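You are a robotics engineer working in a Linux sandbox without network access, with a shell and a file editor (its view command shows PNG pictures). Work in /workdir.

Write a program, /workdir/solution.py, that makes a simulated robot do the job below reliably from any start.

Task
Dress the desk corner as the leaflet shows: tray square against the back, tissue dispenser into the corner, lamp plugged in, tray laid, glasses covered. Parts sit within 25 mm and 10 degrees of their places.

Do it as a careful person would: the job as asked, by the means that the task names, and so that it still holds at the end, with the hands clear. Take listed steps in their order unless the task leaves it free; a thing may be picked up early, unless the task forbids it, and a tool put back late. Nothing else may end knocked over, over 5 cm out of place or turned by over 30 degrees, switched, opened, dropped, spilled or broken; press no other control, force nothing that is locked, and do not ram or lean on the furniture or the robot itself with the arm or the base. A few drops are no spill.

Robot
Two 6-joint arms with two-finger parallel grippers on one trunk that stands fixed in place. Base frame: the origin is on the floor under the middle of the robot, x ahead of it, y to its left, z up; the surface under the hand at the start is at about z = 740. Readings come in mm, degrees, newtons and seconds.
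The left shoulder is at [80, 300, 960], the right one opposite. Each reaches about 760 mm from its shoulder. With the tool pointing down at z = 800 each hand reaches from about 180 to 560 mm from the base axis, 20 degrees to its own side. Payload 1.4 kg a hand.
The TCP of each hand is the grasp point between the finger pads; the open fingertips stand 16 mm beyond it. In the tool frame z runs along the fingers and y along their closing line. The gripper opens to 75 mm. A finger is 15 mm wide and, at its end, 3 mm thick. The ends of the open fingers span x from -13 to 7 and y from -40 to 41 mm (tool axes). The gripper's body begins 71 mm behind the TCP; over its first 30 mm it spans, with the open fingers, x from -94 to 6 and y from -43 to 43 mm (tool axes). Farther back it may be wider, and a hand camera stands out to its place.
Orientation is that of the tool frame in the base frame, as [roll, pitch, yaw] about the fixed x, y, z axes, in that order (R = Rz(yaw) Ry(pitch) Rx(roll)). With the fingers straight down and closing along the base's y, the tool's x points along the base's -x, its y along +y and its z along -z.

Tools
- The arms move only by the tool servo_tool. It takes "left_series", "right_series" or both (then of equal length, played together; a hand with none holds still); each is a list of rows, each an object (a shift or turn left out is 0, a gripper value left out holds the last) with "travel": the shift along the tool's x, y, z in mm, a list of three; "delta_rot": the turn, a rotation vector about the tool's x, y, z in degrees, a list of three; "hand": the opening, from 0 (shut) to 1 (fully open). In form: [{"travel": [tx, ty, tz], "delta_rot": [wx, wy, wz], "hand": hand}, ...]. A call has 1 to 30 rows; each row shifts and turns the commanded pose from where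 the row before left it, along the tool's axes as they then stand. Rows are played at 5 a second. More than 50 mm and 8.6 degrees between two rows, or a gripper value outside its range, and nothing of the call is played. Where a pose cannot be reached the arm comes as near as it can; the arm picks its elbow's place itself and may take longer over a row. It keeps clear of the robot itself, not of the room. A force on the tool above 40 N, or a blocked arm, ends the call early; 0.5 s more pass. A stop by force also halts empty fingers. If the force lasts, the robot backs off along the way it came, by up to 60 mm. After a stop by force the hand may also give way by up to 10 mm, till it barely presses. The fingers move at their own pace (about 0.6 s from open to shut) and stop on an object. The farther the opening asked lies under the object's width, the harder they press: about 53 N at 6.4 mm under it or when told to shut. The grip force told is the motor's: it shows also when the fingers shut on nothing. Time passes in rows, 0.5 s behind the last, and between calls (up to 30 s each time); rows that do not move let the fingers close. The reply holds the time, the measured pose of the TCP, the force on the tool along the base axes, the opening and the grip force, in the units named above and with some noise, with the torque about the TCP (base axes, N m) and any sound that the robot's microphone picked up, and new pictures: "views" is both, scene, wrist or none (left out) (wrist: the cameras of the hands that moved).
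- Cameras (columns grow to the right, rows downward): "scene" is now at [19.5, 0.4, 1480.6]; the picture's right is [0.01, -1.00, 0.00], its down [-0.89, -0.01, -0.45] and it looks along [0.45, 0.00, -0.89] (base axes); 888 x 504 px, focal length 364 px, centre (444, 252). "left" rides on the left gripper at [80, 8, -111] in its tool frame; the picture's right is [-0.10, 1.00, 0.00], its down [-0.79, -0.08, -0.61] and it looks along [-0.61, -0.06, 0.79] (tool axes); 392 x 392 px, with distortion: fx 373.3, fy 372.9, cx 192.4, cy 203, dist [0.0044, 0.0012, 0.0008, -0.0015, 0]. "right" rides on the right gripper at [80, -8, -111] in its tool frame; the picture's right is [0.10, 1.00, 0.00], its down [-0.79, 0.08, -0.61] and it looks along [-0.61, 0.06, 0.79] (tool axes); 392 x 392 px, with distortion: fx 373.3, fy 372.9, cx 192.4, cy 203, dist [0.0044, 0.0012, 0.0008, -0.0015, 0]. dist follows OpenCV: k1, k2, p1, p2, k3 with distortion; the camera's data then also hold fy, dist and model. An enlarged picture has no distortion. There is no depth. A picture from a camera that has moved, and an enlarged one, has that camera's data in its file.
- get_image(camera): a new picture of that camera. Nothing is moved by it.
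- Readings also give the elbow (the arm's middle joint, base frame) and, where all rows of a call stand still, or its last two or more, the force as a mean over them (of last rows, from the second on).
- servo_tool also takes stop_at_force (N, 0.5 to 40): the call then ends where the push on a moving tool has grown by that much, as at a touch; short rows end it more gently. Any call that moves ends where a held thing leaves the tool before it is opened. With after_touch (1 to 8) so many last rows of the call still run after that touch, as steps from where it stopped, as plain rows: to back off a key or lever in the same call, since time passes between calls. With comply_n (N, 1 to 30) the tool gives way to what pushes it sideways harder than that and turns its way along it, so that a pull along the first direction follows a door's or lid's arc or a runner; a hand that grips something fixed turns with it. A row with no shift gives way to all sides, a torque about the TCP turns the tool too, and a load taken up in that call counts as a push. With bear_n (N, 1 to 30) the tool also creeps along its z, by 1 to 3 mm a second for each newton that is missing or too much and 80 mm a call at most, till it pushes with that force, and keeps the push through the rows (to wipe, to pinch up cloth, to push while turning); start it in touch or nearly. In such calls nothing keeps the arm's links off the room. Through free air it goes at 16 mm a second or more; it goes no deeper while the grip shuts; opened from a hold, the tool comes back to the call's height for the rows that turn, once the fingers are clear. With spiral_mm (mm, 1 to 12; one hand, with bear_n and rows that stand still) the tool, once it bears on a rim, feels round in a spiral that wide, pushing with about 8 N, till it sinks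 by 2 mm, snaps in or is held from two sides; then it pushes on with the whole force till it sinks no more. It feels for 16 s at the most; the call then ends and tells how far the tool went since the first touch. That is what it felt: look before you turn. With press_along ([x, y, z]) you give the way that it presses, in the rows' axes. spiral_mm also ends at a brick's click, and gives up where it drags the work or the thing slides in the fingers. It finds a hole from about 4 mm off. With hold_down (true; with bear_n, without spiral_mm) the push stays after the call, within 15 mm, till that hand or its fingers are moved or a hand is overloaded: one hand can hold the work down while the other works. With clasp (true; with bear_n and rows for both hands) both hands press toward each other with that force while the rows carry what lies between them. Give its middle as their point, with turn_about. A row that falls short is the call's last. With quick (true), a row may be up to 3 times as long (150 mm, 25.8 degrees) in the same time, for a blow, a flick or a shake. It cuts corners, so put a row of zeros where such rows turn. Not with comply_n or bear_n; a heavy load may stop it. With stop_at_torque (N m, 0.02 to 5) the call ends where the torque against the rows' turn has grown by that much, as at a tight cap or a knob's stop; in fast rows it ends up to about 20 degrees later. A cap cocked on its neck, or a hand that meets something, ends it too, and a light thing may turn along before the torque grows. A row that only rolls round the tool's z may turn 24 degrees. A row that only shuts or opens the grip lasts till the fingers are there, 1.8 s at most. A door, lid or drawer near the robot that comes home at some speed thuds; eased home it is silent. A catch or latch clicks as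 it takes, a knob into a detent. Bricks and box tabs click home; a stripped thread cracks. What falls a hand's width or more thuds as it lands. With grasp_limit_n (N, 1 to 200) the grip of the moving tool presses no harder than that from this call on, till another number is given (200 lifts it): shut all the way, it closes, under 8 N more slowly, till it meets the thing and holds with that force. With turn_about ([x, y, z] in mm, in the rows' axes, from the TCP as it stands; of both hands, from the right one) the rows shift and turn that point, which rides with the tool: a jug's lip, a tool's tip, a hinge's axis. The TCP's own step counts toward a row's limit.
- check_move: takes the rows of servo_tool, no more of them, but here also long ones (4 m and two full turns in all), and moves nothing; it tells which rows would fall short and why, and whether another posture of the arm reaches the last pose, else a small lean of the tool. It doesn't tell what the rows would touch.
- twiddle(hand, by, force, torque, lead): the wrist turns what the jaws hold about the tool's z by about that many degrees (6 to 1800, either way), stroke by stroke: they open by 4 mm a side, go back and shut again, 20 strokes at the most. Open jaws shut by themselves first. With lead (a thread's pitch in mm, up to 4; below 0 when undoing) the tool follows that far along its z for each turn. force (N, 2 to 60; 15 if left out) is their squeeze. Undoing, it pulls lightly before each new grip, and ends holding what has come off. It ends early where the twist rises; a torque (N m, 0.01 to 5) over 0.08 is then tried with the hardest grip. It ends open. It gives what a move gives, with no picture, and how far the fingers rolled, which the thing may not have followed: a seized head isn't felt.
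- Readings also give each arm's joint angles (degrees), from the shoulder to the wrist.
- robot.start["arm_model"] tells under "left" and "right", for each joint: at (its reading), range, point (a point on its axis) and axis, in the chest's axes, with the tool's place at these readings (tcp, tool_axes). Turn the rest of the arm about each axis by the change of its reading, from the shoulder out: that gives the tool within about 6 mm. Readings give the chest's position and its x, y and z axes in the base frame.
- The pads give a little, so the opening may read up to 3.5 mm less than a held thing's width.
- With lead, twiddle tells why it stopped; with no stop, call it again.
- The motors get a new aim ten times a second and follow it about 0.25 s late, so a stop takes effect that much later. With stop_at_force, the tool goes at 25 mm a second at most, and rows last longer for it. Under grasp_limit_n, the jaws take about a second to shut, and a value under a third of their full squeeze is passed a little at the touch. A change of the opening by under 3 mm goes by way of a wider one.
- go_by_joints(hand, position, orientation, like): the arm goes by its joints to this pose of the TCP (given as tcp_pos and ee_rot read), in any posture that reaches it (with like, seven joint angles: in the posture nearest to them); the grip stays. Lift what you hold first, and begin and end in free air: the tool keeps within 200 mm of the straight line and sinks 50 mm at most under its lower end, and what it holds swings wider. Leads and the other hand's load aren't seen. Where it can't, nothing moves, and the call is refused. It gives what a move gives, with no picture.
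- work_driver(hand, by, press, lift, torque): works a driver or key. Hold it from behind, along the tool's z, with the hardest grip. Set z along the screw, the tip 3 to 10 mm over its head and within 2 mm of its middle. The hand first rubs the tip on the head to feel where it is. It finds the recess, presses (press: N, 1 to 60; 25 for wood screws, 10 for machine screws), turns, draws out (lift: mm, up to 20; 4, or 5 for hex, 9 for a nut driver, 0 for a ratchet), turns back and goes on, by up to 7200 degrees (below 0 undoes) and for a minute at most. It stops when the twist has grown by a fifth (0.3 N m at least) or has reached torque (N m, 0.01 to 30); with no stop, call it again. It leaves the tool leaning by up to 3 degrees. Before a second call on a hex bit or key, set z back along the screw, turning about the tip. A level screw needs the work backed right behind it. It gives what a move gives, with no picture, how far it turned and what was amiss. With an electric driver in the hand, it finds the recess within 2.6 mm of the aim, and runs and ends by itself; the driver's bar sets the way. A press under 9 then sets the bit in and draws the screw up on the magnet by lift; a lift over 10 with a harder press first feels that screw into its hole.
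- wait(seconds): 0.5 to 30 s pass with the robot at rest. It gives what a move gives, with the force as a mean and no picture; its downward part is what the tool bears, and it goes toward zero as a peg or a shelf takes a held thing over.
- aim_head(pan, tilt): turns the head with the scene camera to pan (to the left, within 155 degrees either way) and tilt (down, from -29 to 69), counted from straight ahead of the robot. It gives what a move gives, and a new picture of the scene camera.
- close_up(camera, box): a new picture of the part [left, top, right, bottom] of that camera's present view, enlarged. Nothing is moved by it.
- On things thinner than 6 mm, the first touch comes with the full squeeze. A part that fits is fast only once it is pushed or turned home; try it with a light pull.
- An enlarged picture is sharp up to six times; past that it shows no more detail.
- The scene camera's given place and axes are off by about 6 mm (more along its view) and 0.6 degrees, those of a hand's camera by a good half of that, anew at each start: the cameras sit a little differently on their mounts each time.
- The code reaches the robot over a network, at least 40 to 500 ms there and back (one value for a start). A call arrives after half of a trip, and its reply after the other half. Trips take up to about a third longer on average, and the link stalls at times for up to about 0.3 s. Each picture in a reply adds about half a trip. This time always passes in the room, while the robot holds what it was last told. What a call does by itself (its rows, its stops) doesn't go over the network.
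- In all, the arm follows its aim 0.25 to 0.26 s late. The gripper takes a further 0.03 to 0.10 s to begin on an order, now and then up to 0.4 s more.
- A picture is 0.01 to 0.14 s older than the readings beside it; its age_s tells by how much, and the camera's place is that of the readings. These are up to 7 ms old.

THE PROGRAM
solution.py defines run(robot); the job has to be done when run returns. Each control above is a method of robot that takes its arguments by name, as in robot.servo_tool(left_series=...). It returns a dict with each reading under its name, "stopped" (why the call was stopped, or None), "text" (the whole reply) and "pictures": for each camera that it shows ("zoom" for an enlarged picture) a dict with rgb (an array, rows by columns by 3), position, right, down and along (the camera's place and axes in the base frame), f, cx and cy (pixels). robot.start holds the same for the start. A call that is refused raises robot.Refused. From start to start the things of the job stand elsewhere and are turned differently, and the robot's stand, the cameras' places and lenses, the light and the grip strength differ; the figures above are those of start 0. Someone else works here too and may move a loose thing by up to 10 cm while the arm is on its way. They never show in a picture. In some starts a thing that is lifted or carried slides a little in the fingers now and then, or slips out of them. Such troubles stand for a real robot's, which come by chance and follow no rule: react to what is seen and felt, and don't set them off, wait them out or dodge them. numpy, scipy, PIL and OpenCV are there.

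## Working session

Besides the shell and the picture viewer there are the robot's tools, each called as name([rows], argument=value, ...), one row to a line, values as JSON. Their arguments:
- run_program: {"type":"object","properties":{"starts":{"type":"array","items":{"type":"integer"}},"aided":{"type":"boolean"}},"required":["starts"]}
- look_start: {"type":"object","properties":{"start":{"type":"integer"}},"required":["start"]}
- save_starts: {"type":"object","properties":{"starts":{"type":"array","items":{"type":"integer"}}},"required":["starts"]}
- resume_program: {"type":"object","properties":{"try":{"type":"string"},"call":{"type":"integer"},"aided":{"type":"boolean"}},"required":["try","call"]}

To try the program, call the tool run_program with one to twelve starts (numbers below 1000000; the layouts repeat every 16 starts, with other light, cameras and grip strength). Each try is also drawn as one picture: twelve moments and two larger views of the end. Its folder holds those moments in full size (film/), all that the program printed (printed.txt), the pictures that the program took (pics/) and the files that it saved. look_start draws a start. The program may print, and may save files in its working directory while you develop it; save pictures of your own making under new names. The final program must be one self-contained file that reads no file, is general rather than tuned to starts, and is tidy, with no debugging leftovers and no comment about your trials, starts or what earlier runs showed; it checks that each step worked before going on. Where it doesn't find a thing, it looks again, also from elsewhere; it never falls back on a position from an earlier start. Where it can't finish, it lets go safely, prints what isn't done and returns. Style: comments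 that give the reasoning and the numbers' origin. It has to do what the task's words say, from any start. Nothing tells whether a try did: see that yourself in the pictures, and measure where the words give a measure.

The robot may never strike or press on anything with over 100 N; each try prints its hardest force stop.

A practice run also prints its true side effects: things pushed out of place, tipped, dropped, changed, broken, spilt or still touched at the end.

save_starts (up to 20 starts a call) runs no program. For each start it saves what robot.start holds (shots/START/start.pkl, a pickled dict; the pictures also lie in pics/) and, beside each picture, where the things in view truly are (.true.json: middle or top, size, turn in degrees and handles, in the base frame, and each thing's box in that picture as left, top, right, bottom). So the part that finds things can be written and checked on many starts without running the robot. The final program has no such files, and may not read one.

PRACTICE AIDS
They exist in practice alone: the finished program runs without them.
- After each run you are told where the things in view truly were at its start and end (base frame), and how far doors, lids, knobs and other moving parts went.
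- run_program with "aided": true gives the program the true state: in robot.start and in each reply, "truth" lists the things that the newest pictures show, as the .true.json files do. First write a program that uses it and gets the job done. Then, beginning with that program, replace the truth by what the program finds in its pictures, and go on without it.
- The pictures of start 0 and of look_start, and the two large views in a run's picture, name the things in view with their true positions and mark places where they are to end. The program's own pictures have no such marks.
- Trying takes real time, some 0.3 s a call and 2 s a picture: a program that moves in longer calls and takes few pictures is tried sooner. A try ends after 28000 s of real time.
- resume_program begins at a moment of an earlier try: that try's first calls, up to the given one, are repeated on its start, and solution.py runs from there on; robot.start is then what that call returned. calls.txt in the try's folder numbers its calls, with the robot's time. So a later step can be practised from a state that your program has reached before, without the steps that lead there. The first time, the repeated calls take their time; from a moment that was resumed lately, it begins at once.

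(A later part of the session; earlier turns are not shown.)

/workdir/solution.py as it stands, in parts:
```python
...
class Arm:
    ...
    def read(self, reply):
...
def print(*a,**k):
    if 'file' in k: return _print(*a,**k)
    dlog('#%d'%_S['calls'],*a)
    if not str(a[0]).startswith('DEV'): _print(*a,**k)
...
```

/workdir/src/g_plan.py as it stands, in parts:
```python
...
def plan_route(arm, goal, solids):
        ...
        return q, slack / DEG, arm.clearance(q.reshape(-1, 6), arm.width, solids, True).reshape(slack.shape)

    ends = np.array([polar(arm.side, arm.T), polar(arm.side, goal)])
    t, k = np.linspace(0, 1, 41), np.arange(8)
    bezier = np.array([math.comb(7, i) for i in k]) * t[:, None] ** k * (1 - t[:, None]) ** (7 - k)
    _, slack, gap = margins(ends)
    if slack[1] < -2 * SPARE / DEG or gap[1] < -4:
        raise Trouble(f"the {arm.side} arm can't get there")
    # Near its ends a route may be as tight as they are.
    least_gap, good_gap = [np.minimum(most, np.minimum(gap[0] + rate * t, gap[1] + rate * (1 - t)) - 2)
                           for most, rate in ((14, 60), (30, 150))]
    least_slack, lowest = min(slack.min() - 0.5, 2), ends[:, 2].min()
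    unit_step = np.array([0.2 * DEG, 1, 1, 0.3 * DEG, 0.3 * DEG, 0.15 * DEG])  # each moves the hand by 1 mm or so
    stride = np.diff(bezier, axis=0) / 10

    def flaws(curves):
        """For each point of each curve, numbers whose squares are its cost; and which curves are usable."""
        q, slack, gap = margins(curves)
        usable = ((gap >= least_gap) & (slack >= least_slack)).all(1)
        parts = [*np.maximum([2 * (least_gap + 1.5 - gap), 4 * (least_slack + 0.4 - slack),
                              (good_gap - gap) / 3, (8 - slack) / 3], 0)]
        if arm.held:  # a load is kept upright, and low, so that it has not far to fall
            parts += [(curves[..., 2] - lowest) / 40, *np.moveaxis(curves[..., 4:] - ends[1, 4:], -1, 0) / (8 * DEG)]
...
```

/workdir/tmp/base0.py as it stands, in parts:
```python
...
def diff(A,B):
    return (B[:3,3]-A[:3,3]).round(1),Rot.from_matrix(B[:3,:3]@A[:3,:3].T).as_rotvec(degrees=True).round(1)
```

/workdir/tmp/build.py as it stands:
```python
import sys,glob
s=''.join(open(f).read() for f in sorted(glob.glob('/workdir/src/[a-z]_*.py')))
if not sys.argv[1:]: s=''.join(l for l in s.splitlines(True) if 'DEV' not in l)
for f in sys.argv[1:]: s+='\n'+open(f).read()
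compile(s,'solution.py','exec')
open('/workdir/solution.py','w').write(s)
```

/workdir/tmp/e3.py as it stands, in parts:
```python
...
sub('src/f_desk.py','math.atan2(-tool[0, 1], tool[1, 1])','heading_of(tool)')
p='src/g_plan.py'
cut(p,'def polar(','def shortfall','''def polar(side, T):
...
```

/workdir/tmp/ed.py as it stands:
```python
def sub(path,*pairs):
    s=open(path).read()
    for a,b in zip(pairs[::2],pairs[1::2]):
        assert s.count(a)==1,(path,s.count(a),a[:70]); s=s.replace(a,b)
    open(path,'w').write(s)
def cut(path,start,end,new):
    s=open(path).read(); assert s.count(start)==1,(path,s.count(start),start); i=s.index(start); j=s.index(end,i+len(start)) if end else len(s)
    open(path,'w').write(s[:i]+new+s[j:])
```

```bash
cd /workdir && cat src/b_vision.py
```

```text
# ---------------------------------------------------------------------------
# Pictures
# ---------------------------------------------------------------------------
# Colours are log ratios to the desk's wood, which takes out the light and the colour cast: ranges
# of brightness, warmth (red over blue) and greenness, set about midway between the materials.
BLACK, PALE, YELLOW, BLUE, GLASS, RED, WOOD = range(7)
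COLOUR_RANGES = np.array([[(-9, -0.42), (-0.45, -0.12), (-0.2, 0.2)],
                          [(0.22, 9), (-0.40, -0.02), (-0.1, 0.1)],
                          [(0.0, 9), (0.05, 0.45), (0.02, 0.3)],
                          [(-9, 9), (-9, -0.60), (-0.3, 0.3)],
                          [(-0.35, 0.35), (-0.40, -0.12), (-0.04, 0.12)],
                          [(-9, 9), (0.25, 9), (-9, -0.12)],
                          [(-0.6, 0.3), (-0.10, 0.10), (-0.06, 0.06)]], np.float32)
COLOUR_SOFTNESS = np.array([0.1, 0.04, 0.025], np.float32)

# What is expected across an edge, going from outside to inside: weights on
# (brightness, warmth) whose sum has to rise there.  ANY takes every step; MILKY is glass, which
# is cooler than the wood and brighter than the tray.
ANY, BRIGHT, DARK, COOL, WARM, MILKY = range(6)
STEP_OF = np.array([[0, 0], [1, 0], [-1, 0], [0, -1], [0, 1], [0.5, -1]], np.float32)


class View:
    """A picture as a pinhole camera at pose T (x right, y down, z ahead)."""

    def __init__(self, picture):
        rgb = np.ascontiguousarray(picture["rgb"])
        # The given centre counts from the picture's edge, not from the first pixel's middle.
        self.f, self.centre = picture["f"], np.array([picture["cx"], picture["cy"]]) - 0.5
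        if "dist" in picture:
            K = np.array([[self.f, 0, self.centre[0]], [0, self.f, self.centre[1]], [0, 0, 1]])
            lens = K.copy()
            lens[1, 1] = picture.get("fy", self.f)
            maps = cv2.initUndistortRectifyMap(lens, np.asarray(picture["dist"], float), None, K,
                                               rgb.shape[1::-1], cv2.CV_32FC1)
            rgb = cv2.remap(rgb, *maps, cv2.INTER_LINEAR, borderMode=cv2.BORDER_REPLICATE)
        self.rgb, self.size = rgb, np.array(rgb.shape[1::-1])
        self.T = shift(*picture["position"])
        axes = np.array([picture[k] for k in ("right", "down", "along")]).T
        self.T[:3, :3] = Rotation.from_matrix(axes).as_matrix()
        self.screens = []  # hulls in the camera's own frame, such as the fingers
        self.doubt = np.zeros(6)  # how far a search may take the camera to be off
        # The offset of 25 grey levels keeps the grain of dark parts from counting as colour.
        smooth = cv2.GaussianBlur(rgb.astype(np.float32), (0, 0), 0.8) + 25
        mix = np.array([[1 / 3, 1 / 3, 1 / 3], [1, 0, -1], [-0.5, 1, -0.5]], np.float32)
        self.shade = cv2.GaussianBlur(cv2.transform(np.log(smooth), mix), (0, 0), 0.7)
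        grey = cv2.transform(smooth, mix[:1])
        # Edges are sought in the root of the brightness, where the grain is about even.
        self.relief = np.dstack([2 * np.sqrt(grey / np.median(grey[::4, ::4])), 2 * self.shade[..., 1]])
        self.wood, self.colour_maps = None, {}

    @property
    def eye(self):
        return self.T[:3, 3]

    def local(self, points):
        return (np.asarray(points, float) - self.eye) @ self.T[:3, :3]

    def project(self, points):
        p = self.local(points)
        return self.centre + self.f * p[..., :2] / np.maximum(p[..., 2:], 1.0)

    def sees(self, points, hulls=()):
        """Which points are in the picture and not behind a hull."""
        (u, v), (width, height) = self.project(points).T, self.size
        seen = (u > 2) & (u < width - 3) & (v > 2) & (v < height - 3) & (self.local(points)[:, 2] > 30)
        seen[seen] = in_sight(self.eye, points[seen], [*hulls, *[screen.at(self.T) for screen in self.screens]])
        return seen

    @cached_property
    def unscreened(self):
        """For each pixel, 0 if a screen covers it, else 1; worked out for every fourth."""
        pixels = grid(*[np.arange(1.5, side, 4) for side in self.size])
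        free = in_sight(np.zeros(3), np.c_[pixels - self.centre, np.full(len(pixels), self.f)], self.screens)
        return cv2.resize(free.reshape(len(set(pixels[:, 0])), -1).T.astype(np.float32), self.size.tolist())

    def colour(self, colour):
        """For each pixel, from -1 to 1, whether it has that colour; 0 where it is screened."""
        if colour not in self.colour_maps:
            inside = [np.minimum(shade - low, high - shade) / soft for shade, (low, high), soft in
                      zip(cv2.split(self.shade), COLOUR_RANGES[colour] + self.wood[:, None], COLOUR_SOFTNESS)]
            self.colour_maps[colour] = np.clip(np.minimum.reduce(inside), -1, 1) * self.unscreened
        return self.colour_maps[colour]


def sample(image, pixels, border=cv2.BORDER_REPLICATE):
    flat = np.asarray(pixels, np.float32).reshape(-1, 2)
    rows = np.resize(flat, (len(flat) // 4096 + 1, min(len(flat) + 1, 4096), 2))  # remap limits each side
    values = cv2.remap(image, rows, None, cv2.INTER_LINEAR, borderMode=border)
    return values.reshape((-1,) + image.shape[2:])[:len(flat)].reshape(pixels.shape[:-1] + image.shape[2:])


def spots(points, colour, weight, side=(0, 0, 0)):
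    """Colour samples (place, colour, weight, the side they show from); a negative weight means 'not this colour'."""
    points = np.atleast_2d(points)[:, :3]
    return np.c_[points, np.tile([colour, weight / len(points), *side], (len(points), 1))]


def colour_scores(view, samples, poses):
    """For each pose, the weighted sum of how well the samples' colours match."""
    rows = (inv(view.T) @ poses)[:, :3].transpose(1, 0, 2).astype(np.float32, order="C")
    score, eyes = np.zeros(len(poses)), -np.einsum("ipj,ip->pj", rows[..., :3], rows[..., 3])
    for colour in np.unique(samples[:, 3]).astype(int):
        group = samples[samples[:, 3] == colour].astype(np.float32)
        x, y, z = rows @ np.c_[group[:, :3], np.ones(len(group), np.float32)].T
        scale = view.f / np.maximum(z, 1)
        pixels = np.stack([x * scale + float(view.centre[0]), y * scale + float(view.centre[1])], -1)
        matches = sample(view.colour(colour), pixels, cv2.BORDER_CONSTANT)
        score += (matches * (eyes @ group[:, 5:].T >= 0)) @ group[:, 4]
    return score


# ---------------------------------------------------------------------------
# Outlines, and fitting them to a picture
# ---------------------------------------------------------------------------
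def edges(points, along, inward, kind):
    """Edge samples, one row each: place, direction, the way to the inside, expected step."""
    return np.hstack([points, np.broadcast_to(along, points.shape), np.broadcast_to(inward, points.shape),
                      np.full((len(points), 1), kind)])


def placed(T, E):
    R = T[:3, :3].T
    return np.hstack([apply(T, E[:, :3]), E[:, 3:6] @ R, E[:, 6:9] @ R, E[:, 9:]])


def line(a, b, inward, kind, count):
    a, b = np.asarray(a, float), np.asarray(b, float)
    t = (np.arange(count)[:, None] + 0.5) / count
    return edges(a + t * (b - a), unit(b - a), inward, kind)


def ring(r, z, kind, count=32, start=0.0, span=2 * math.pi, ry=None):
    a = start + (np.arange(count) + 0.5) * span / count
    c, s, zero, ry = np.cos(a), np.sin(a), np.zeros(count), r if ry is None else ry
    return edges(np.c_[r * c, ry * s, zero + z], unit(np.c_[-r * s, ry * c, zero]), -np.c_[c, s, zero], kind)


def rounded(hx, hy, radius, z, kind, spacing):
    """A level rectangle with rounded corners."""
    parts = []
    for k in range(4):
        a, b = (hx, hy) if k % 2 == 0 else (hy, hx)
        side = line((a, radius - b, z), (a, b - radius, z), (-1, 0, 0), kind, math.ceil(2 * (b - radius) / spacing))
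        bend = ring(radius, z, kind, int(1.6 * radius / spacing) + 1, 0, math.pi / 2)[:None if radius else 0]
        parts.append(placed(turn(2, k * math.pi / 2), np.vstack([side, placed(shift(a - radius, b - radius), bend)])))
    return np.vstack(parts)


def flanks(r0, z0, r1, z1, eye, kind, count):
    """The two outline edges of an upright cone as the eye sees them."""
    slope = (r1 - r0) / (z1 - z0)
    half = math.acos(np.clip((r0 + slope * (eye[2] - z0)) / max(norm(eye[:2]), 1), -1, 1))
    parts = []
    for a in (math.atan2(eye[1], eye[0]) + half, math.atan2(eye[1], eye[0]) - half):
        c, s = math.cos(a), math.sin(a)
        parts.append(line((r0 * c, r0 * s, z0), (r1 * c, r1 * s, z1), (-c, -s, 0), kind, count))
    return np.vstack(parts)


def arc(r, z, eye, kind, near=True, count=12, span=140 * DEG):
    """The part of a level circle on the eye's side, or on the far side."""
    return ring(r, z, kind, count, math.atan2(eye[1], eye[0]) - span / 2 + (0 if near else math.pi), span)


def block(low, high, radius, eye, kind, spacing):
    """The outline of a box with rounded edges as the eye sees it."""
    low, high = np.asarray(low, float), np.asarray(high, float)
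    parts = [np.zeros((0, 10))]
    for axis, si, sj in grid(range(3), (-1, 1), (-1, 1)).astype(int):
        i, j = (axis + 1) % 3, (axis + 2) % 3
        core, out = np.zeros(3), np.zeros(3)
        core[i] = high[i] - radius if si > 0 else low[i] + radius
        core[j] = high[j] - radius if sj > 0 else low[j] + radius
        di, dj = si * (eye[i] - core[i]) - radius, sj * (eye[j] - core[j]) - radius
        if (di > 0) != (dj > 0):  # one of the two faces is turned to the eye, the other away
            out[i], out[j] = si * abs(dj), sj * abs(di)
            a, b = core + radius * unit(out), core + radius * unit(out)
            a[axis], b[axis] = low[axis] + radius + 1, high[axis] - radius - 1
            parts.append(line(a, b, -unit(out), kind, int((high[axis] - low[axis]) / spacing) + 2))
    return np.vstack(parts)


def in_picture(view, E):
    """Pixels of edge samples, and their normals there, pointing inward."""
    pixels = view.project(E[:, :3])
    along = unit(view.project(E[:, :3] + E[:, 3:6]) - pixels)
    normal = np.c_[-along[:, 1], along[:, 0]]
    side = ((view.project(E[:, :3] + E[:, 6:9]) - pixels) * normal).sum(1)
    return pixels, normal * np.where(side < 0, -1, 1)[:, None]


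def strength(steps, kinds):
    """How strongly steps in (brightness, warmth) speak for edges of these kinds."""
    size = norm(steps)
    return np.where(kinds == ANY, size, np.clip(2 * (steps * STEP_OF[kinds]).sum(-1), 0, size))


def seek_edges(view, pixels, normal, kinds, reach):
    """Offset along each normal of the best step within reach (pixels), and its clarity from 0 to 1."""
    t = np.arange(-math.ceil(reach) - 2, math.ceil(reach) + 3)
    along = np.c_[normal[:, 1], -normal[:, 0]]
    across = pixels[:, None] + t[:, None] * normal[:, None]
    profile = np.mean([sample(view.relief, across + k * along[:, None]) for k in (-3, -1.5, 0, 1.5, 3)], axis=0)
    power = strength(profile[:, 2:] - profile[:, :-2], kinds[:, None])
    before, here, after, t = power[:, :-2], power[:, 1:-1], power[:, 2:], t[2:-2]
    # Among clear steps the nearest should win rather than the hardest, hence the root.
    merit = np.where((here >= before) & (here > after), np.sqrt(here), 0) * np.exp(-0.7 * (t / reach) ** 2)
    n, k = np.arange(len(pixels)), merit.argmax(1)
    before, here, after = before[n, k], here[n, k], after[n, k]
    offset = t[k] + np.clip(0.5 * (before - after) / np.minimum(before - 2 * here + after, -1e-6), -0.5, 0.5)
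    return offset, np.where(merit[n, k] > 0, np.clip((here - 0.02) / 0.06, 0, 1), 0)  # grain alone gives 0.02


class Guess:
    """An uncertain pose: base @ twist(root @ u), where u is expected to be about 1 in size.

    For a body, outline(eye) gives its edges and hulls are what may hide them.  A fit leaves u,
    its covariance, the number of edge samples in sight and the share of them that agreed.
    """

    def __init__(self, base, root, outline=None, hulls=()):
        self.base, self.root = base, np.diag(root) if np.ndim(root) == 1 else root
        self.outline, self.hulls = outline, hulls
        self.u, self.covariance, self.seen, self.share = np.zeros(6), np.eye(6), 0, 0.0

    @property
    def T(self):
        return self.base @ twist(self.root @ self.u)

    def edges_in(self, view):
        T = self.T
        E = placed(T, self.outline(apply(inv(T), view.eye)))
        return E[view.sees(E[:, :3], self.hulls)]

    def rates(self, points, gradients):
        """How a measure with these gradients at these points changes with u."""
        T = self.T
        along = gradients @ T[:3, :3]
        return np.c_[along, np.cross(apply(inv(T), points), along)] @ self.root


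def edge_misses(view, carrier, bodies, reach):
    """For each edge sample in sight: its body, its miss in pixels, its clarity, and how the guesses move it."""
    parts = [body.edges_in(view) for body in bodies]
    owner = np.repeat(np.arange(len(bodies)), [len(part) for part in parts])
    E = np.vstack(parts)
    pixels, normal = in_picture(view, E)
    miss, clarity = seek_edges(view, pixels, normal, E[:, 9].astype(int), reach)
    p = view.local(E[:, :3])
    gradients = (np.c_[normal, -(normal * p[:, :2]).sum(1) / p[:, 2]] * view.f / p[:, 2:]) @ view.T[:3, :3].T
    by_bodies = np.hstack([body.rates(E[:, :3], gradients) * (owner == k)[:, None] for k, body in enumerate(bodies)])
    return owner, miss, clarity, by_bodies, -carrier.rates(E[:, :3], gradients)


def fit_outlines(views, carriers, bodies, reaches, mount=np.eye(4)):
    """Adjust the cameras' carriers and the bodies till the outlines lie on the pictures' edges.

    reaches are the search ranges of the rounds, in pixels.  Returns the samples that agreed.
    """
    def aim():
        for view, carrier in zip(views, carriers):
            view.T = carrier.T @ mount

    guesses = bodies + carriers
    for reach in reaches:
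        aim()
        *columns, by_carriers = zip(*[edge_misses(*shot, bodies, reach) for shot in zip(views, carriers)])
        owner, miss, clarity, by_bodies = map(np.concatenate, columns)
        J, u = np.hstack([by_bodies, block_diag(*by_carriers)]), np.concatenate([guess.u for guess in guesses])
        step = np.zeros(len(u))
        for scale in np.maximum(reach * np.array([1, 0.6, 0.4, 0.3]), 0.8):  # ever stricter with stray edges
            weight = clarity / (1 + ((miss - J @ step) / scale) ** 2) ** 2 / max(1.0, reach / 3) ** 2
            covariance = inv(J.T @ (J * weight[:, None]) + np.eye(len(u)))
            step = covariance @ (J.T @ (weight * miss) - u)
        agreed = clarity * (np.abs(miss - J @ step) < 1.5)
        for k, guess in enumerate(guesses):
            own, mine = slice(6 * k, 6 * k + 6), agreed[owner == k] if k < len(bodies) else agreed
            guess.u, guess.covariance = u[own] + step[own], covariance[own, own]
            guess.seen, guess.share = len(mine), mine.sum() / max(len(mine), 1)
    aim()
    return agreed.sum()


def rough_aims(view, E, span, count):
    """The best few turns of the camera, within span about each axis, that bring edges near E."""
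    start, found = view.T, []
    offsets = grid(*[np.arange(-view.f * span, view.f * span, 3.0)] * 2)
    for roll in np.arange(-span, span + 1e-6, 1.5 * DEG):
        view.T = start @ turn(2, roll)
        pixels, normal = in_picture(view, E)
        trial = pixels + offsets[:, None]
        steps = sample(view.relief, trial + 2.5 * normal) - sample(view.relief, trial - 2.5 * normal)
        score = np.minimum(strength(steps, E[:, 9].astype(int)), 0.3).mean(1)
        du, dv = offsets[score.argmax()] / view.f
        found.append((score.max(), view.T @ twist([0, 0, 0, dv, -du, 0])))
    view.T = start
    return [T for _, T in sorted(found, key=lambda item: -item[0])[:count]]
```

```bash
cd /workdir && cat > tmp/p.py <<'E'
from ed import *
sub('src/g_plan.py','''    # Near its ends a route may be as tight as they are.
''','''    # 14 mm covers the errors of the hand and of its load, 30 is ample.  Near its ends a route may be as tight as they.
''','''    stride = np.diff(bezier, axis=0) / 10
''','''    stride = np.diff(bezier, axis=0) / 10  # gives the steps of an arch, whose squares keep it short and even
''')
E
PYTHONPATH=tmp python3 tmp/p.py; python3 tmp/build.py; cp solution.py tmp/final_a.py
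awk 'length>120{print FNR": "length}' solution.py; wc -l solution.py
grep -n -i -E "DEV|truth|debug|trial run|start [0-9]|layout|open\(|pickle|import os|_terr|last_hand" solution.py
grep -n "print(" solution.py
python3 - <<'E'
import ast,re
src=open('/workdir/solution.py').read(); tree=ast.parse(src)
names=set()
for n in ast.walk(tree):
    if isinstance(n,(ast.FunctionDef,ast.ClassDef)): names.add(n.name)
    if isinstance(n,ast.Name) and isinstance(n.ctx,ast.Store): names.add(n.id)
    if isinstance(n,ast.Attribute) and isinstance(n.ctx,ast.Store): names.add(n.attr)
print('used once:',[n for n in names if len(re.findall(r'\b'+n+r'\b',src))<2])
for f in ast.walk(tree):
    if isinstance(f,ast.FunctionDef):
        st={n.id for n in ast.walk(f) if isinstance(n,ast.Name) and isinstance(n.ctx,ast.Store)}|{a.arg for a in f.args.args}
        ld={n.id for n in ast.walk(f) if isinstance(n,ast.Name) and isinstance(n.ctx,ast.Load)}
        u=st-ld-{'_','self'}
        if u: print(f.name,u)
E
```

```text
2198 solution.py
2124:            print(trouble)
2194:        print("Not done: the whole job")
2198:    print("Not done: " + ", ".join(left) if left else "The desk corner is dressed.")
used once: ['run']
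outline {'eye'}
follow {'command'}
```

```bash
cd /workdir; ls; wc -l solution.py; cmp solution.py tmp/final_a.py && echo same; grep -n "DEV\|truth" solution.py | head
```

```text
data
pics
runs
shots
solution.py
src
start0
tmp
2198 solution.py
same
```

run_program(starts=[2000,2001,2002,2003,2004,2005,2006,2007,2008,2009,2010,2011])

```text
start 2000: the program ran to its end; ended at 948 s after 419 calls; force stops 0; side effects: none; picture: runs/058_start2000/film.png
truly, at the start (base frame, mm): guest tray middle [341.0, -30.0, 749.0], turned -98.0 degrees; tissue dispenser middle [357.0, 266.0, 769.0], turned -20.0 degrees; mini water bottle middle [403.0, -491.0, 808.0], turned 53.0 degrees; small tumbler middle [394.0, -308.0, 781.0], turned 101.0 degrees; glass cover middle [225.0, -278.0, 748.0], turned 73.0 degrees; mini water bottle middle [516.0, -370.0, 808.0], turned 84.0 degrees; small tumbler middle [257.0, -481.0, 781.0], turned -46.0 degrees; glass cover middle [234.0, -375.0, 748.0], turned 99.0 degrees; television handset middle [337.0, 576.0, 749.0], turned 86.0 degrees; plug-in lamp middle [289.0, 449.0, 771.0], turned -121.0 degrees; leaflet middle [683.0, -339.0, 873.0], turned -82.0 degrees
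truly, at the end (base frame, mm): guest tray middle [376.0, -4.0, 749.0], turned -90.0 degrees; tissue dispenser middle [396.0, 326.0, 769.0], turned 0.0 degrees; mini water bottle middle [448.0, 96.0, 812.0], turned 113.0 degrees; small tumbler middle [330.0, 96.0, 785.0], turned 176.0 degrees; glass cover middle [330.0, -115.0, 820.0], turned 148.0 degrees; mini water bottle middle [447.0, -113.0, 812.0], turned 84.0 degrees; small tumbler middle [330.0, -114.0, 785.0], turned 74.0 degrees; glass cover middle [331.0, 96.0, 820.0], turned -53.0 degrees; television handset middle [363.0, -9.0, 753.0], turned -90.0 degrees; plug-in lamp middle [487.0, -10.0, 825.0], turned -90.0 degrees
the fingers met something on the way to the remote
the cover is not where it was
The desk corner is dressed.

start 2001: the program ran to its end; ended at 917 s after 433 calls; force stops 0; side effects: none; picture: runs/058_start2001/film.png
truly, at the start (base frame, mm): guest tray middle [329.0, 82.0, 749.0], turned 77.0 degrees; tissue dispenser middle [328.0, 354.0, 769.0], turned 174.0 degrees; mini water bottle middle [547.0, -167.0, 808.0], turned -162.0 degrees; small tumbler middle [484.0, -360.0, 781.0], turned -23.0 degrees; glass cover middle [264.0, -205.0, 748.0], turned 120.0 degrees; mini water bottle middle [456.0, -213.0, 808.0], turned 37.0 degrees; small tumbler middle [358.0, -207.0, 781.0], turned -69.0 degrees; glass cover middle [347.0, -339.0, 748.0], turned 10.0 degrees; plug-in lamp middle [321.0, 588.0, 771.0], turned -122.0 degrees; leaflet middle [730.0, -298.0, 873.0], turned -91.0 degrees
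truly, at the end (base frame, mm): guest tray middle [376.0, 96.0, 749.0], turned 90.0 degrees; tissue dispenser middle [396.0, 426.0, 769.0], turned 180.0 degrees; mini water bottle middle [447.0, -13.0, 812.0], turned 138.0 degrees; small tumbler middle [330.0, -14.0, 785.0], turned 67.0 degrees; glass cover middle [329.0, 195.0, 820.0], turned 15.0 degrees; mini water bottle middle [447.0, 196.0, 812.0], turned 83.0 degrees; small tumbler middle [330.0, 195.0, 785.0], turned -23.0 degrees; glass cover middle [329.0, -13.0, 820.0], turned 85.0 degrees; television handset middle [361.0, 91.0, 753.0], turned -90.0 degrees; plug-in lamp middle [488.0, 90.0, 825.0], turned -89.0 degrees
The desk corner is dressed.

start 2002: the program ran to its end; ended at 812 s after 433 calls; force stops 0; side effects: none; picture: runs/058_start2002/film.png
truly, at the start (base frame, mm): guest tray middle [475.0, -83.0, 749.0], turned -90.0 degrees; tissue dispenser middle [414.0, 236.0, 769.0], turned -4.0 degrees; mini water bottle middle [505.0, -331.0, 808.0], turned -167.0 degrees; small tumbler middle [605.0, -335.0, 781.0], turned 15.0 degrees; glass cover middle [341.0, -356.0, 748.0], turned -116.0 degrees; mini water bottle middle [527.0, -410.0, 808.0], turned 176.0 degrees; small tumbler middle [416.0, -456.0, 781.0], turned 76.0 degrees; glass cover middle [321.0, -480.0, 748.0], turned -172.0 degrees; television handset middle [421.0, 514.0, 749.0], turned -59.0 degrees; plug-in lamp middle [421.0, 354.0, 771.0], turned -92.0 degrees
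truly, at the end (base frame, mm): guest tray middle [476.0, -61.0, 749.0], turned -90.0 degrees; tissue dispenser middle [496.0, 276.0, 769.0], turned 0.0 degrees; mini water bottle middle [547.0, 48.0, 812.0], turned -106.0 degrees; small tumbler middle [431.0, -164.0, 785.0], turned -31.0 degrees; glass cover middle [429.0, 44.0, 820.0], turned -56.0 degrees; mini water bottle middle [548.0, -164.0, 812.0], turned -170.0 degrees; small tumbler middle [429.0, 45.0, 785.0], turned 129.0 degrees; glass cover middle [429.0, -164.0, 820.0], turned -127.0 degrees; television handset middle [460.0, -60.0, 753.0], turned -90.0 degrees; plug-in lamp middle [587.0, -60.0, 825.0], turned -90.0 degrees
the right arm stopped: stopped in row 10 (right hand): the held thing left the tool; the commanded pose is now the measured one
The desk corner is dressed.

start 2003: the program ran to its end; ended at 847 s after 402 calls; force stops 0; side effects: none; picture: runs/058_start2003/film.png
truly, at the start (base frame, mm): guest tray middle [391.0, -9.0, 749.0], turned -95.0 degrees; tissue dispenser middle [359.0, 296.0, 769.0], turned -31.0 degrees; mini water bottle middle [421.0, -245.0, 808.0], turned -174.0 degrees; small tumbler middle [377.0, -492.0, 781.0], turned 132.0 degrees; glass cover middle [281.0, -263.0, 748.0], turned 105.0 degrees; mini water bottle middle [504.0, -350.0, 808.0], turned -107.0 degrees; small tumbler middle [384.0, -408.0, 781.0], turned -176.0 degrees; glass cover middle [291.0, -394.0, 748.0], turned -94.0 degrees; television handset middle [419.0, 492.0, 749.0], turned -49.0 degrees; plug-in lamp middle [279.0, 452.0, 771.0], turned -105.0 degrees
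truly, at the end (base frame, mm): guest tray middle [426.0, -9.0, 749.0], turned -90.0 degrees; tissue dispenser middle [446.0, 326.0, 769.0], turned 0.0 degrees; mini water bottle middle [498.0, -115.0, 812.0], turned -174.0 degrees; small tumbler middle [379.0, 96.0, 785.0], turned -93.0 degrees; glass cover middle [378.0, -116.0, 820.0], turned 104.0 degrees; mini water bottle middle [496.0, 97.0, 812.0], turned -62.0 degrees; small tumbler middle [379.0, -115.0, 785.0], turned -146.0 degrees; glass cover middle [379.0, 97.0, 820.0], turned -124.0 degrees; television handset middle [410.0, -10.0, 753.0], turned -90.0 degrees; plug-in lamp middle [538.0, -10.0, 825.0], turned -90.0 degrees
the tissue dispenser is not where it was
The desk corner is dressed.

start 2004: the program ran to its end; ended at 1113 s after 512 calls; force stops 0; side effects: none; picture: runs/058_start2004/film.png
truly, at the start (base frame, mm): guest tray middle [369.0, 161.0, 749.0], turned -88.0 degrees; tissue dispenser middle [274.0, 507.0, 769.0], turned 172.0 degrees; mini water bottle middle [308.0, -186.0, 808.0], turned 62.0 degrees; small tumbler middle [509.0, -61.0, 781.0], turned -14.0 degrees; glass cover middle [241.0, -72.0, 748.0], turned -87.0 degrees; mini water bottle middle [503.0, -201.0, 808.0], turned -132.0 degrees; small tumbler middle [409.0, -125.0, 781.0], turned -47.0 degrees; glass cover middle [209.0, -188.0, 748.0], turned -4.0 degrees; plug-in lamp middle [350.0, 695.0, 771.0], turned -88.0 degrees; leaflet middle [691.0, -192.0, 873.0], turned -93.0 degrees
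truly, at the end (base frame, mm): guest tray middle [376.0, 195.0, 749.0], turned -90.0 degrees; tissue dispenser middle [396.0, 526.0, 769.0], turned 180.0 degrees; mini water bottle middle [449.0, 296.0, 812.0], turned 122.0 degrees; small tumbler middle [331.0, 87.0, 785.0], turned -26.0 degrees; glass cover middle [331.0, 293.0, 820.0], turned 13.0 degrees; mini water bottle middle [447.0, 85.0, 812.0], turned -152.0 degrees; small tumbler middle [331.0, 294.0, 785.0], turned 0.0 degrees; glass cover middle [331.0, 87.0, 820.0], turned 125.0 degrees; television handset middle [355.0, 191.0, 753.0], turned -90.0 degrees; plug-in lamp middle [488.0, 190.0, 825.0], turned -90.0 degrees
the tray is not where it was
the bottle slipped out of the fingers
the left arm stopped: stopped in row 7 (left hand): the held thing left the tool; the commanded pose is now the measured one
The desk corner is dressed.

start 2005: the program ran to its end; ended at 921 s after 459 calls; force stops 0; side effects: none; picture: runs/058_start2005/film.png
truly, at the start (base frame, mm): guest tray middle [388.0, -51.0, 749.0], turned -3.0 degrees; tissue dispenser middle [415.0, 240.0, 769.0], turned 168.0 degrees; mini water bottle middle [425.0, -257.0, 808.0], turned 17.0 degrees; small tumbler middle [353.0, -365.0, 781.0], turned -23.0 degrees; glass cover middle [305.0, -270.0, 748.0], turned -161.0 degrees; mini water bottle middle [535.0, -365.0, 808.0], turned -100.0 degrees; small tumbler middle [537.0, -462.0, 781.0], turned 3.0 degrees; glass cover middle [262.0, -389.0, 748.0], turned 87.0 degrees; television handset middle [490.0, 545.0, 749.0], turned -117.0 degrees; plug-in lamp middle [352.0, 396.0, 771.0], turned -67.0 degrees
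truly, at the end (base frame, mm): guest tray middle [426.0, -6.0, 749.0], turned -90.0 degrees; tissue dispenser middle [446.0, 326.0, 769.0], turned 180.0 degrees; mini water bottle middle [497.0, -115.0, 812.0], turned 18.0 degrees; small tumbler middle [380.0, 96.0, 785.0], turned 37.0 degrees; glass cover middle [379.0, -116.0, 820.0], turned -146.0 degrees; mini water bottle middle [497.0, 95.0, 812.0], turned -55.0 degrees; small tumbler middle [380.0, -115.0, 785.0], turned 33.0 degrees; glass cover middle [379.0, 95.0, 820.0], turned 57.0 degrees; television handset middle [413.0, -10.0, 753.0], turned -90.0 degrees; plug-in lamp middle [538.0, -10.0, 825.0], turned -89.0 degrees
The desk corner is dressed.

start 2006: the program ran to its end; ended at 896 s after 452 calls; force stops 0; side effects: none; picture: runs/058_start2006/film.png
truly, at the start (base frame, mm): guest tray middle [491.0, -58.0, 749.0], turned -104.0 degrees; tissue dispenser middle [500.0, 226.0, 769.0], turned -11.0 degrees; mini water bottle middle [532.0, -463.0, 808.0], turned 178.0 degrees; small tumbler middle [525.0, -297.0, 781.0], turned -76.0 degrees; glass cover middle [395.0, -378.0, 748.0], turned -109.0 degrees; mini water bottle middle [623.0, -414.0, 808.0], turned 161.0 degrees; small tumbler middle [514.0, -386.0, 781.0], turned -178.0 degrees; glass cover middle [512.0, -546.0, 748.0], turned 72.0 degrees; television handset middle [521.0, 469.0, 749.0], turned 127.0 degrees; plug-in lamp middle [383.0, 421.0, 771.0], turned -100.0 degrees
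truly, at the end (base frame, mm): guest tray middle [526.0, -58.0, 749.0], turned -90.0 degrees; tissue dispenser middle [546.0, 276.0, 769.0], turned 0.0 degrees; mini water bottle middle [598.0, 46.0, 812.0], turned -107.0 degrees; small tumbler middle [480.0, 46.0, 785.0], turned -76.0 degrees; glass cover middle [481.0, 46.0, 820.0], turned 147.0 degrees; mini water bottle middle [599.0, -164.0, 812.0], turned -169.0 degrees; small tumbler middle [479.0, -165.0, 785.0], turned -148.0 degrees; glass cover middle [477.0, -165.0, 820.0], turned 117.0 degrees; television handset middle [509.0, -62.0, 753.0], turned -91.0 degrees; plug-in lamp middle [638.0, -60.0, 825.0], turned -91.0 degrees
The desk corner is dressed.

start 2007: the program ran to its end; ended at 748 s after 390 calls; force stops 0; side effects: none; picture: runs/058_start2007/film.png
truly, at the start (base frame, mm): guest tray middle [461.0, -4.0, 749.0], turned -86.0 degrees; tissue dispenser middle [410.0, 266.0, 769.0], turned -6.0 degrees; mini water bottle middle [422.0, -263.0, 808.0], turned -46.0 degrees; small tumbler middle [572.0, -278.0, 781.0], turned -147.0 degrees; glass cover middle [320.0, -305.0, 748.0], turned -116.0 degrees; mini water bottle middle [450.0, -479.0, 808.0], turned -89.0 degrees; small tumbler middle [464.0, -402.0, 781.0], turned -76.0 degrees; glass cover middle [315.0, -436.0, 748.0], turned 176.0 degrees; television handset middle [456.0, 549.0, 749.0], turned -76.0 degrees; plug-in lamp middle [337.0, 451.0, 771.0], turned -90.0 degrees
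truly, at the end (base frame, mm): guest tray middle [476.0, -10.0, 749.0], turned -90.0 degrees; tissue dispenser middle [496.0, 326.0, 769.0], turned 0.0 degrees; mini water bottle middle [547.0, 96.0, 812.0], turned -15.0 degrees; small tumbler middle [430.0, -116.0, 785.0], turned -157.0 degrees; glass cover middle [429.0, -116.0, 820.0], turned -101.0 degrees; mini water bottle middle [547.0, -114.0, 812.0], turned -28.0 degrees; small tumbler middle [431.0, 96.0, 785.0], turned -14.0 degrees; glass cover middle [430.0, 95.0, 820.0], turned -93.0 degrees; television handset middle [461.0, -9.0, 753.0], turned -90.0 degrees; plug-in lamp middle [588.0, -10.0, 825.0], turned -90.0 degrees
The desk corner is dressed.

start 2008: the program ran to its end; ended at 924 s after 412 calls; force stops 0; side effects: none; picture: runs/058_start2008/film.png
truly, at the start (base frame, mm): guest tray middle [403.0, 30.0, 749.0], turned 83.0 degrees; tissue dispenser middle [363.0, 349.0, 769.0], turned -3.0 degrees; mini water bottle middle [540.0, -239.0, 808.0], turned -99.0 degrees; small tumbler middle [370.0, -202.0, 781.0], turned -115.0 degrees; glass cover middle [381.0, -328.0, 748.0], turned -81.0 degrees; mini water bottle middle [490.0, -321.0, 808.0], turned -152.0 degrees; small tumbler middle [549.0, -430.0, 781.0], turned -10.0 degrees; glass cover middle [399.0, -421.0, 748.0], turned -4.0 degrees; television handset middle [410.0, 529.0, 749.0], turned 65.0 degrees; plug-in lamp middle [241.0, 492.0, 771.0], turned -90.0 degrees
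truly, at the end (base frame, mm): guest tray middle [426.0, 42.0, 749.0], turned 90.0 degrees; tissue dispenser middle [446.0, 375.0, 769.0], turned 0.0 degrees; mini water bottle middle [496.0, -65.0, 812.0], turned -99.0 degrees; small tumbler middle [380.0, -63.0, 785.0], turned -55.0 degrees; glass cover middle [381.0, 146.0, 820.0], turned -170.0 degrees; mini water bottle middle [495.0, 145.0, 812.0], turned -107.0 degrees; small tumbler middle [382.0, 146.0, 785.0], turned 64.0 degrees; glass cover middle [379.0, -63.0, 820.0], turned 71.0 degrees; television handset middle [409.0, 41.0, 753.0], turned -90.0 degrees; plug-in lamp middle [537.0, 40.0, 825.0], turned -90.0 degrees
The desk corner is dressed.

start 2009: the program ran to its end; ended at 1054 s after 484 calls; force stops 0; side effects: none; picture: runs/058_start2009/film.png
truly, at the start (base frame, mm): guest tray middle [328.0, 58.0, 749.0], turned 8.0 degrees; tissue dispenser middle [312.0, 349.0, 769.0], turned 38.0 degrees; mini water bottle middle [283.0, -262.0, 808.0], turned -1.0 degrees; small tumbler middle [365.0, -261.0, 781.0], turned 97.0 degrees; glass cover middle [300.0, -172.0, 748.0], turned -126.0 degrees; mini water bottle middle [408.0, -149.0, 808.0], turned 120.0 degrees; small tumbler middle [257.0, -397.0, 781.0], turned -66.0 degrees; glass cover middle [210.0, -306.0, 748.0], turned -177.0 degrees; television handset middle [431.0, 547.0, 749.0], turned 102.0 degrees; plug-in lamp middle [242.0, 578.0, 771.0], turned -108.0 degrees
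truly, at the end (base frame, mm): guest tray middle [367.0, 96.0, 749.0], turned 87.0 degrees; tissue dispenser middle [396.0, 426.0, 769.0], turned 0.0 degrees; mini water bottle middle [448.0, -13.0, 812.0], turned -31.0 degrees; small tumbler middle [330.0, 195.0, 785.0], turned 143.0 degrees; glass cover middle [329.0, -15.0, 820.0], turned -94.0 degrees; mini water bottle middle [449.0, 195.0, 812.0], turned 151.0 degrees; small tumbler middle [329.0, -15.0, 785.0], turned 42.0 degrees; glass cover middle [331.0, 195.0, 820.0], turned 2.0 degrees; television handset middle [359.0, 91.0, 753.0], turned -90.0 degrees; plug-in lamp middle [487.0, 90.0, 825.0], turned -90.0 degrees
The desk corner is dressed.

start 2010: the program ran to its end; ended at 957 s after 422 calls; force stops 0; side effects: none; picture: runs/058_start2010/film.png
truly, at the start (base frame, mm): guest tray middle [412.0, 54.0, 749.0], turned -93.0 degrees; tissue dispenser middle [367.0, 330.0, 769.0], turned 172.0 degrees; mini water bottle middle [485.0, -287.0, 808.0], turned -25.0 degrees; small tumbler middle [519.0, -420.0, 781.0], turned -9.0 degrees; glass cover middle [257.0, -202.0, 748.0], turned 139.0 degrees; mini water bottle middle [381.0, -426.0, 808.0], turned -75.0 degrees; small tumbler middle [294.0, -431.0, 781.0], turned 17.0 degrees; glass cover middle [358.0, -249.0, 748.0], turned -179.0 degrees; television handset middle [550.0, 539.0, 749.0], turned 88.0 degrees; plug-in lamp middle [338.0, 495.0, 771.0], turned -52.0 degrees
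truly, at the end (base frame, mm): guest tray middle [426.0, 40.0, 749.0], turned -90.0 degrees; tissue dispenser middle [446.0, 376.0, 769.0], turned 180.0 degrees; mini water bottle middle [499.0, -62.0, 812.0], turned -27.0 degrees; small tumbler middle [381.0, 152.0, 785.0], turned 66.0 degrees; glass cover middle [381.0, 151.0, 820.0], turned 35.0 degrees; mini water bottle middle [496.0, 147.0, 812.0], turned -15.0 degrees; small tumbler middle [380.0, -63.0, 785.0], turned 107.0 degrees; glass cover middle [379.0, -62.0, 820.0], turned -139.0 degrees; television handset middle [412.0, 38.0, 753.0], turned -90.0 degrees; plug-in lamp middle [537.0, 40.0, 825.0], turned -90.0 degrees
The desk corner is dressed.

start 2011: the program ran to its end; ended at 887 s after 448 calls; force stops 0; side effects: none; picture: runs/058_start2011/film.png
truly, at the start (base frame, mm): guest tray middle [327.0, -9.0, 749.0], turned -97.0 degrees; tissue dispenser middle [384.0, 288.0, 769.0], turned 151.0 degrees; mini water bottle middle [451.0, -437.0, 808.0], turned 155.0 degrees; small tumbler middle [349.0, -280.0, 781.0], turned 135.0 degrees; glass cover middle [222.0, -265.0, 748.0], turned 8.0 degrees; mini water bottle middle [581.0, -150.0, 808.0], turned 110.0 degrees; small tumbler middle [355.0, -446.0, 781.0], turned -109.0 degrees; glass cover middle [259.0, -374.0, 748.0], turned 153.0 degrees; television handset middle [463.0, 493.0, 749.0], turned 76.0 degrees; plug-in lamp middle [219.0, 463.0, 771.0], turned -116.0 degrees
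truly, at the end (base frame, mm): guest tray middle [376.0, -18.0, 749.0], turned -90.0 degrees; tissue dispenser middle [396.0, 326.0, 769.0], turned 180.0 degrees; mini water bottle middle [449.0, 97.0, 812.0], turned -160.0 degrees; small tumbler middle [332.0, 98.0, 785.0], turned -149.0 degrees; glass cover middle [329.0, -115.0, 820.0], turned 23.0 degrees; mini water bottle middle [447.0, -115.0, 812.0], turned 140.0 degrees; small tumbler middle [329.0, -115.0, 785.0], turned -64.0 degrees; glass cover middle [330.0, 98.0, 820.0], turned -41.0 degrees; television handset middle [360.0, -9.0, 753.0], turned -90.0 degrees; plug-in lamp middle [488.0, -10.0, 825.0], turned -90.0 degrees
The desk corner is dressed.
```

```bash
cd /workdir; cmp solution.py tmp/final_a.py && echo same; ls runs/058_start2009 runs/058_start2009/film; cat runs/058_start2009/printed.txt; head -c 6000 runs/058_start2009/calls.txt
```

```text
same
runs/058_start2009:
calls.txt
film
film.png
pics
printed.txt
solution.py

runs/058_start2009/film:
00_0s.png
01_40s.png
02_79s.png
03_126s.png
04_193s.png
05_245s.png
06_344s.png
07_425s.png
08_598s.png
09_823s.png
10_916s.png
11_1054s.png
The desk corner is dressed.
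1 1.9 s servo_tool
2 4.2 s go_by_joints
3 5.2 s servo_tool
4 6.1 s servo_tool
5 7.3 s servo_tool
6 8.2 s servo_tool
7 9.5 s servo_tool
8 10.4 s servo_tool
9 11.9 s servo_tool
10 14.8 s servo_tool
11 17.5 s go_by_joints
12 18.4 s servo_tool
13 19.3 s servo_tool
14 20.8 s servo_tool
15 21.7 s servo_tool
16 23.0 s servo_tool
17 23.9 s servo_tool
18 25.4 s servo_tool
19 26.7 s aim_head
20 27.0 s close_up
21 27.4 s close_up
22 27.7 s close_up
23 28.1 s close_up
24 40.4 s servo_tool
25 43.9 s servo_tool
26 44.9 s servo_tool
27 51.6 s servo_tool
28 52.5 s servo_tool
29 58.8 s servo_tool
30 59.7 s servo_tool
31 67.2 s servo_tool
32 71.1 s servo_tool
33 72.0 s go_by_joints
34 78.8 s servo_tool
35 80.0 s servo_tool
36 80.9 s servo_tool
37 87.6 s servo_tool
38 88.5 s servo_tool
39 92.3 s servo_tool
40 93.2 s servo_tool
41 100.3 s servo_tool
42 103.9 s servo_tool
43 104.8 s go_by_joints
44 105.0 s close_up
45 105.3 s close_up
46 105.7 s close_up
47 106.0 s close_up
48 119.5 s servo_tool
49 121.1 s servo_tool
50 122.0 s servo_tool
51 126.0 s servo_tool
52 126.9 s servo_tool
53 131.1 s servo_tool
54 132.0 s servo_tool
55 140.8 s servo_tool
56 143.1 s servo_tool
57 144.0 s servo_tool
58 147.9 s servo_tool
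59 152.5 s servo_tool
60 153.4 s servo_tool
61 155.6 s servo_tool
62 156.6 s servo_tool
63 159.3 s servo_tool
64 160.4 s servo_tool
65 161.6 s servo_tool
66 162.7 s servo_tool
67 169.1 s servo_tool
68 171.9 s servo_tool
69 172.8 s servo_tool
70 181.7 s servo_tool
71 187.0 s servo_tool
72 188.0 s servo_tool
73 190.9 s servo_tool
74 193.1 s servo_tool
75 194.4 s servo_tool
76 195.7 s servo_tool
77 198.6 s servo_tool
78 199.9 s servo_tool
79 201.8 s servo_tool
80 203.1 s servo_tool
81 206.3 s servo_tool
82 207.2 s servo_tool
83 213.2 s servo_tool
84 214.1 s go_by_joints
85 214.3 s close_up
86 214.7 s close_up
87 215.0 s close_up
88 215.3 s close_up
89 218.5 s servo_tool
90 225.4 s servo_tool
91 226.9 s servo_tool
92 227.9 s servo_tool
93 230.0 s servo_tool
94 230.9 s servo_tool
95 233.4 s servo_tool
96 234.5 s servo_tool
97 237.4 s servo_tool
98 239.9 s servo_tool
99 240.8 s servo_tool
100 244.6 s servo_tool
101 245.5 s servo_tool
102 249.5 s servo_tool
103 250.5 s servo_tool
104 254.2 s servo_tool
105 255.2 s servo_tool
106 259.1 s servo_tool
107 260.1 s servo_tool
108 263.8 s servo_tool
109 264.7 s servo_tool
110 268.2 s servo_tool
111 269.2 s servo_tool
112 272.4 s servo_tool
113 273.3 s servo_tool
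114 275.0 s servo_tool
115 276.2 s servo_tool
116 278.9 s servo_tool
117 279.8 s servo_tool
118 286.6 s servo_tool
119 287.5 s go_by_joints
120 287.7 s close_up
121 288.1 s close_up
122 288.4 s close_up
123 288.8 s close_up
124 290.9 s servo_tool
125 296.8 s servo_tool
126 297.7 s servo_tool
127 299.8 s servo_tool
128 300.8 s servo_tool
129 303.5 s servo_tool
130 304.6 s servo_tool
131 305.8 s servo_tool
132 306.9 s servo_tool
133 313.2 s servo_tool
134 315.4 s servo_tool
135 317.0 s servo_tool
136 325.6 s servo_tool
137 329.4 s servo_tool
138 330.7 s servo_tool
139 333.1 s servo_tool
140 334.3 s servo_tool
141 335.4 s servo_tool
142 337.6 s servo_tool
143 339.4 s servo_tool
144 342.4 s servo_tool
145 344.2 s servo_tool
146 346.9 s servo_tool
147 348.2 s servo_tool
148 351.4 s servo_tool
149 352.3 s servo_tool
150 359.4 s servo_tool
151 360.8 s servo_tool
152 361.7 s go_by_joints
153 361.9 s close_up
154 362.2 s close_up
155 362.6 s close_up
156 362.9 s close_up
157 365.9 s servo_tool
158 373.0 s servo_tool
159 375.1 s servo_tool
160 376.0 s servo_tool
161 378.0 s servo_tool
162 378.9 s servo_tool
163 381.4 s servo_tool
164 382.6 s servo_tool
165 383.8 s servo_tool
166 385.4 s servo_tool
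167 387.6 s servo_tool
168 388.5 s servo_tool
169 396.3 s servo_tool
170 398.4 s servo_tool
171 399.3 s servo_tool
172 402.4 s servo_tool
173 403.3 s servo_tool
174 405.4 s servo_tool
175 406.3 s servo_tool
176 407.7 s servo_tool
177 408.8 s servo_tool
178 410.0 s servo_tool
179 410.9 s servo_tool
180 412.9 s servo_tool
181 414.7 s servo_tool
182 416.8 s servo_tool
183 418.9 s servo_tool
184 421.5 s servo_tool
185 424.8 s servo_tool
186 426.2 s servo_tool
187 427.3 s servo_tool
188 430.4 s servo_tool
189 431.4 s servo_tool
190 438.5 s servo_tool
191 440.2 s servo_tool
192 441.1 s go_by_joints
193 441.4 s close_up
194 441.7 s close_up
195 442.0 s close_up
196 442.4 s close_up
197 444.4 s servo_tool
198 451.3 s servo_tool
199 453.4 s servo_tool
200 454.4 s servo_tool
201 456.3 s servo_tool
202 457.2 s servo_tool
203 459.6 s servo_tool
204 460.8 s servo_tool
205 461.9 s servo_tool
206 463.6 s servo_tool
207 464.5 s servo_tool
208 467.3 s servo_tool
209 469.3 s servo_tool
210 474.0 s servo_tool
211 476.1 s servo_tool
212 478.9 s servo_tool
213 480.2 s servo_tool
214 481.4 s servo_tool
215 483.9 s servo_tool
216 484.9 s servo_tool
217 492.1 s servo_tool
218 494.2 s servo_tool
219 495.1 s go_by_joints
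220 495.3 s close_up
221 495.7 s close_up
222 496.0 s close_up
223 496.4 s close_up
224 498.9 s servo_tool
225 505.8 s servo_tool
226 509.3 s servo_tool
227 510.2 s servo_tool
228 512.5 s servo_tool
229 513.4 s servo_tool
230 516.0 s servo_tool
231 517.1 s servo_tool
232 518.2 s servo_tool
233 519.4 s servo_tool
234 522.1 s servo_tool
235 524.5 s servo_tool
236 525.4 s servo_tool
237 533.7 s servo_tool
238 534.6 s servo_tool
239 538.4 s servo_tool
240 539.5 s servo_tool
241 540.7 s servo_tool
242 541.8 s servo_tool
243 543.6 s servo_tool
244 545.1 s servo_tool
245 546.5 s servo_tool
246 547.6 s servo_tool
247 551.0 s servo_tool
248 551.9 s servo_tool
249 559.0 s servo_tool
250 560.9 s servo_tool
251 561.8 s go_by_joints
252 562.0 s close_up
253 562.4 s close_up
254 562.7 s close_up
255 563.0 s close_up
256 565.0 s servo_tool
257 571.9 s servo_tool
258 574.4 s servo_tool
259 575.3 s servo_tool
260 577.2 s servo_tool
261 578.1 s servo_tool
262 580.1 s servo_tool
263 581.3 s servo_tool
264 582.4 s servo_tool
265 583.5 s servo_tool
266 586.3 s servo_tool
267 588.4 s servo_tool
268 589.4 s servo_tool
269 597.7 s servo_tool
270 598.6 s se
```

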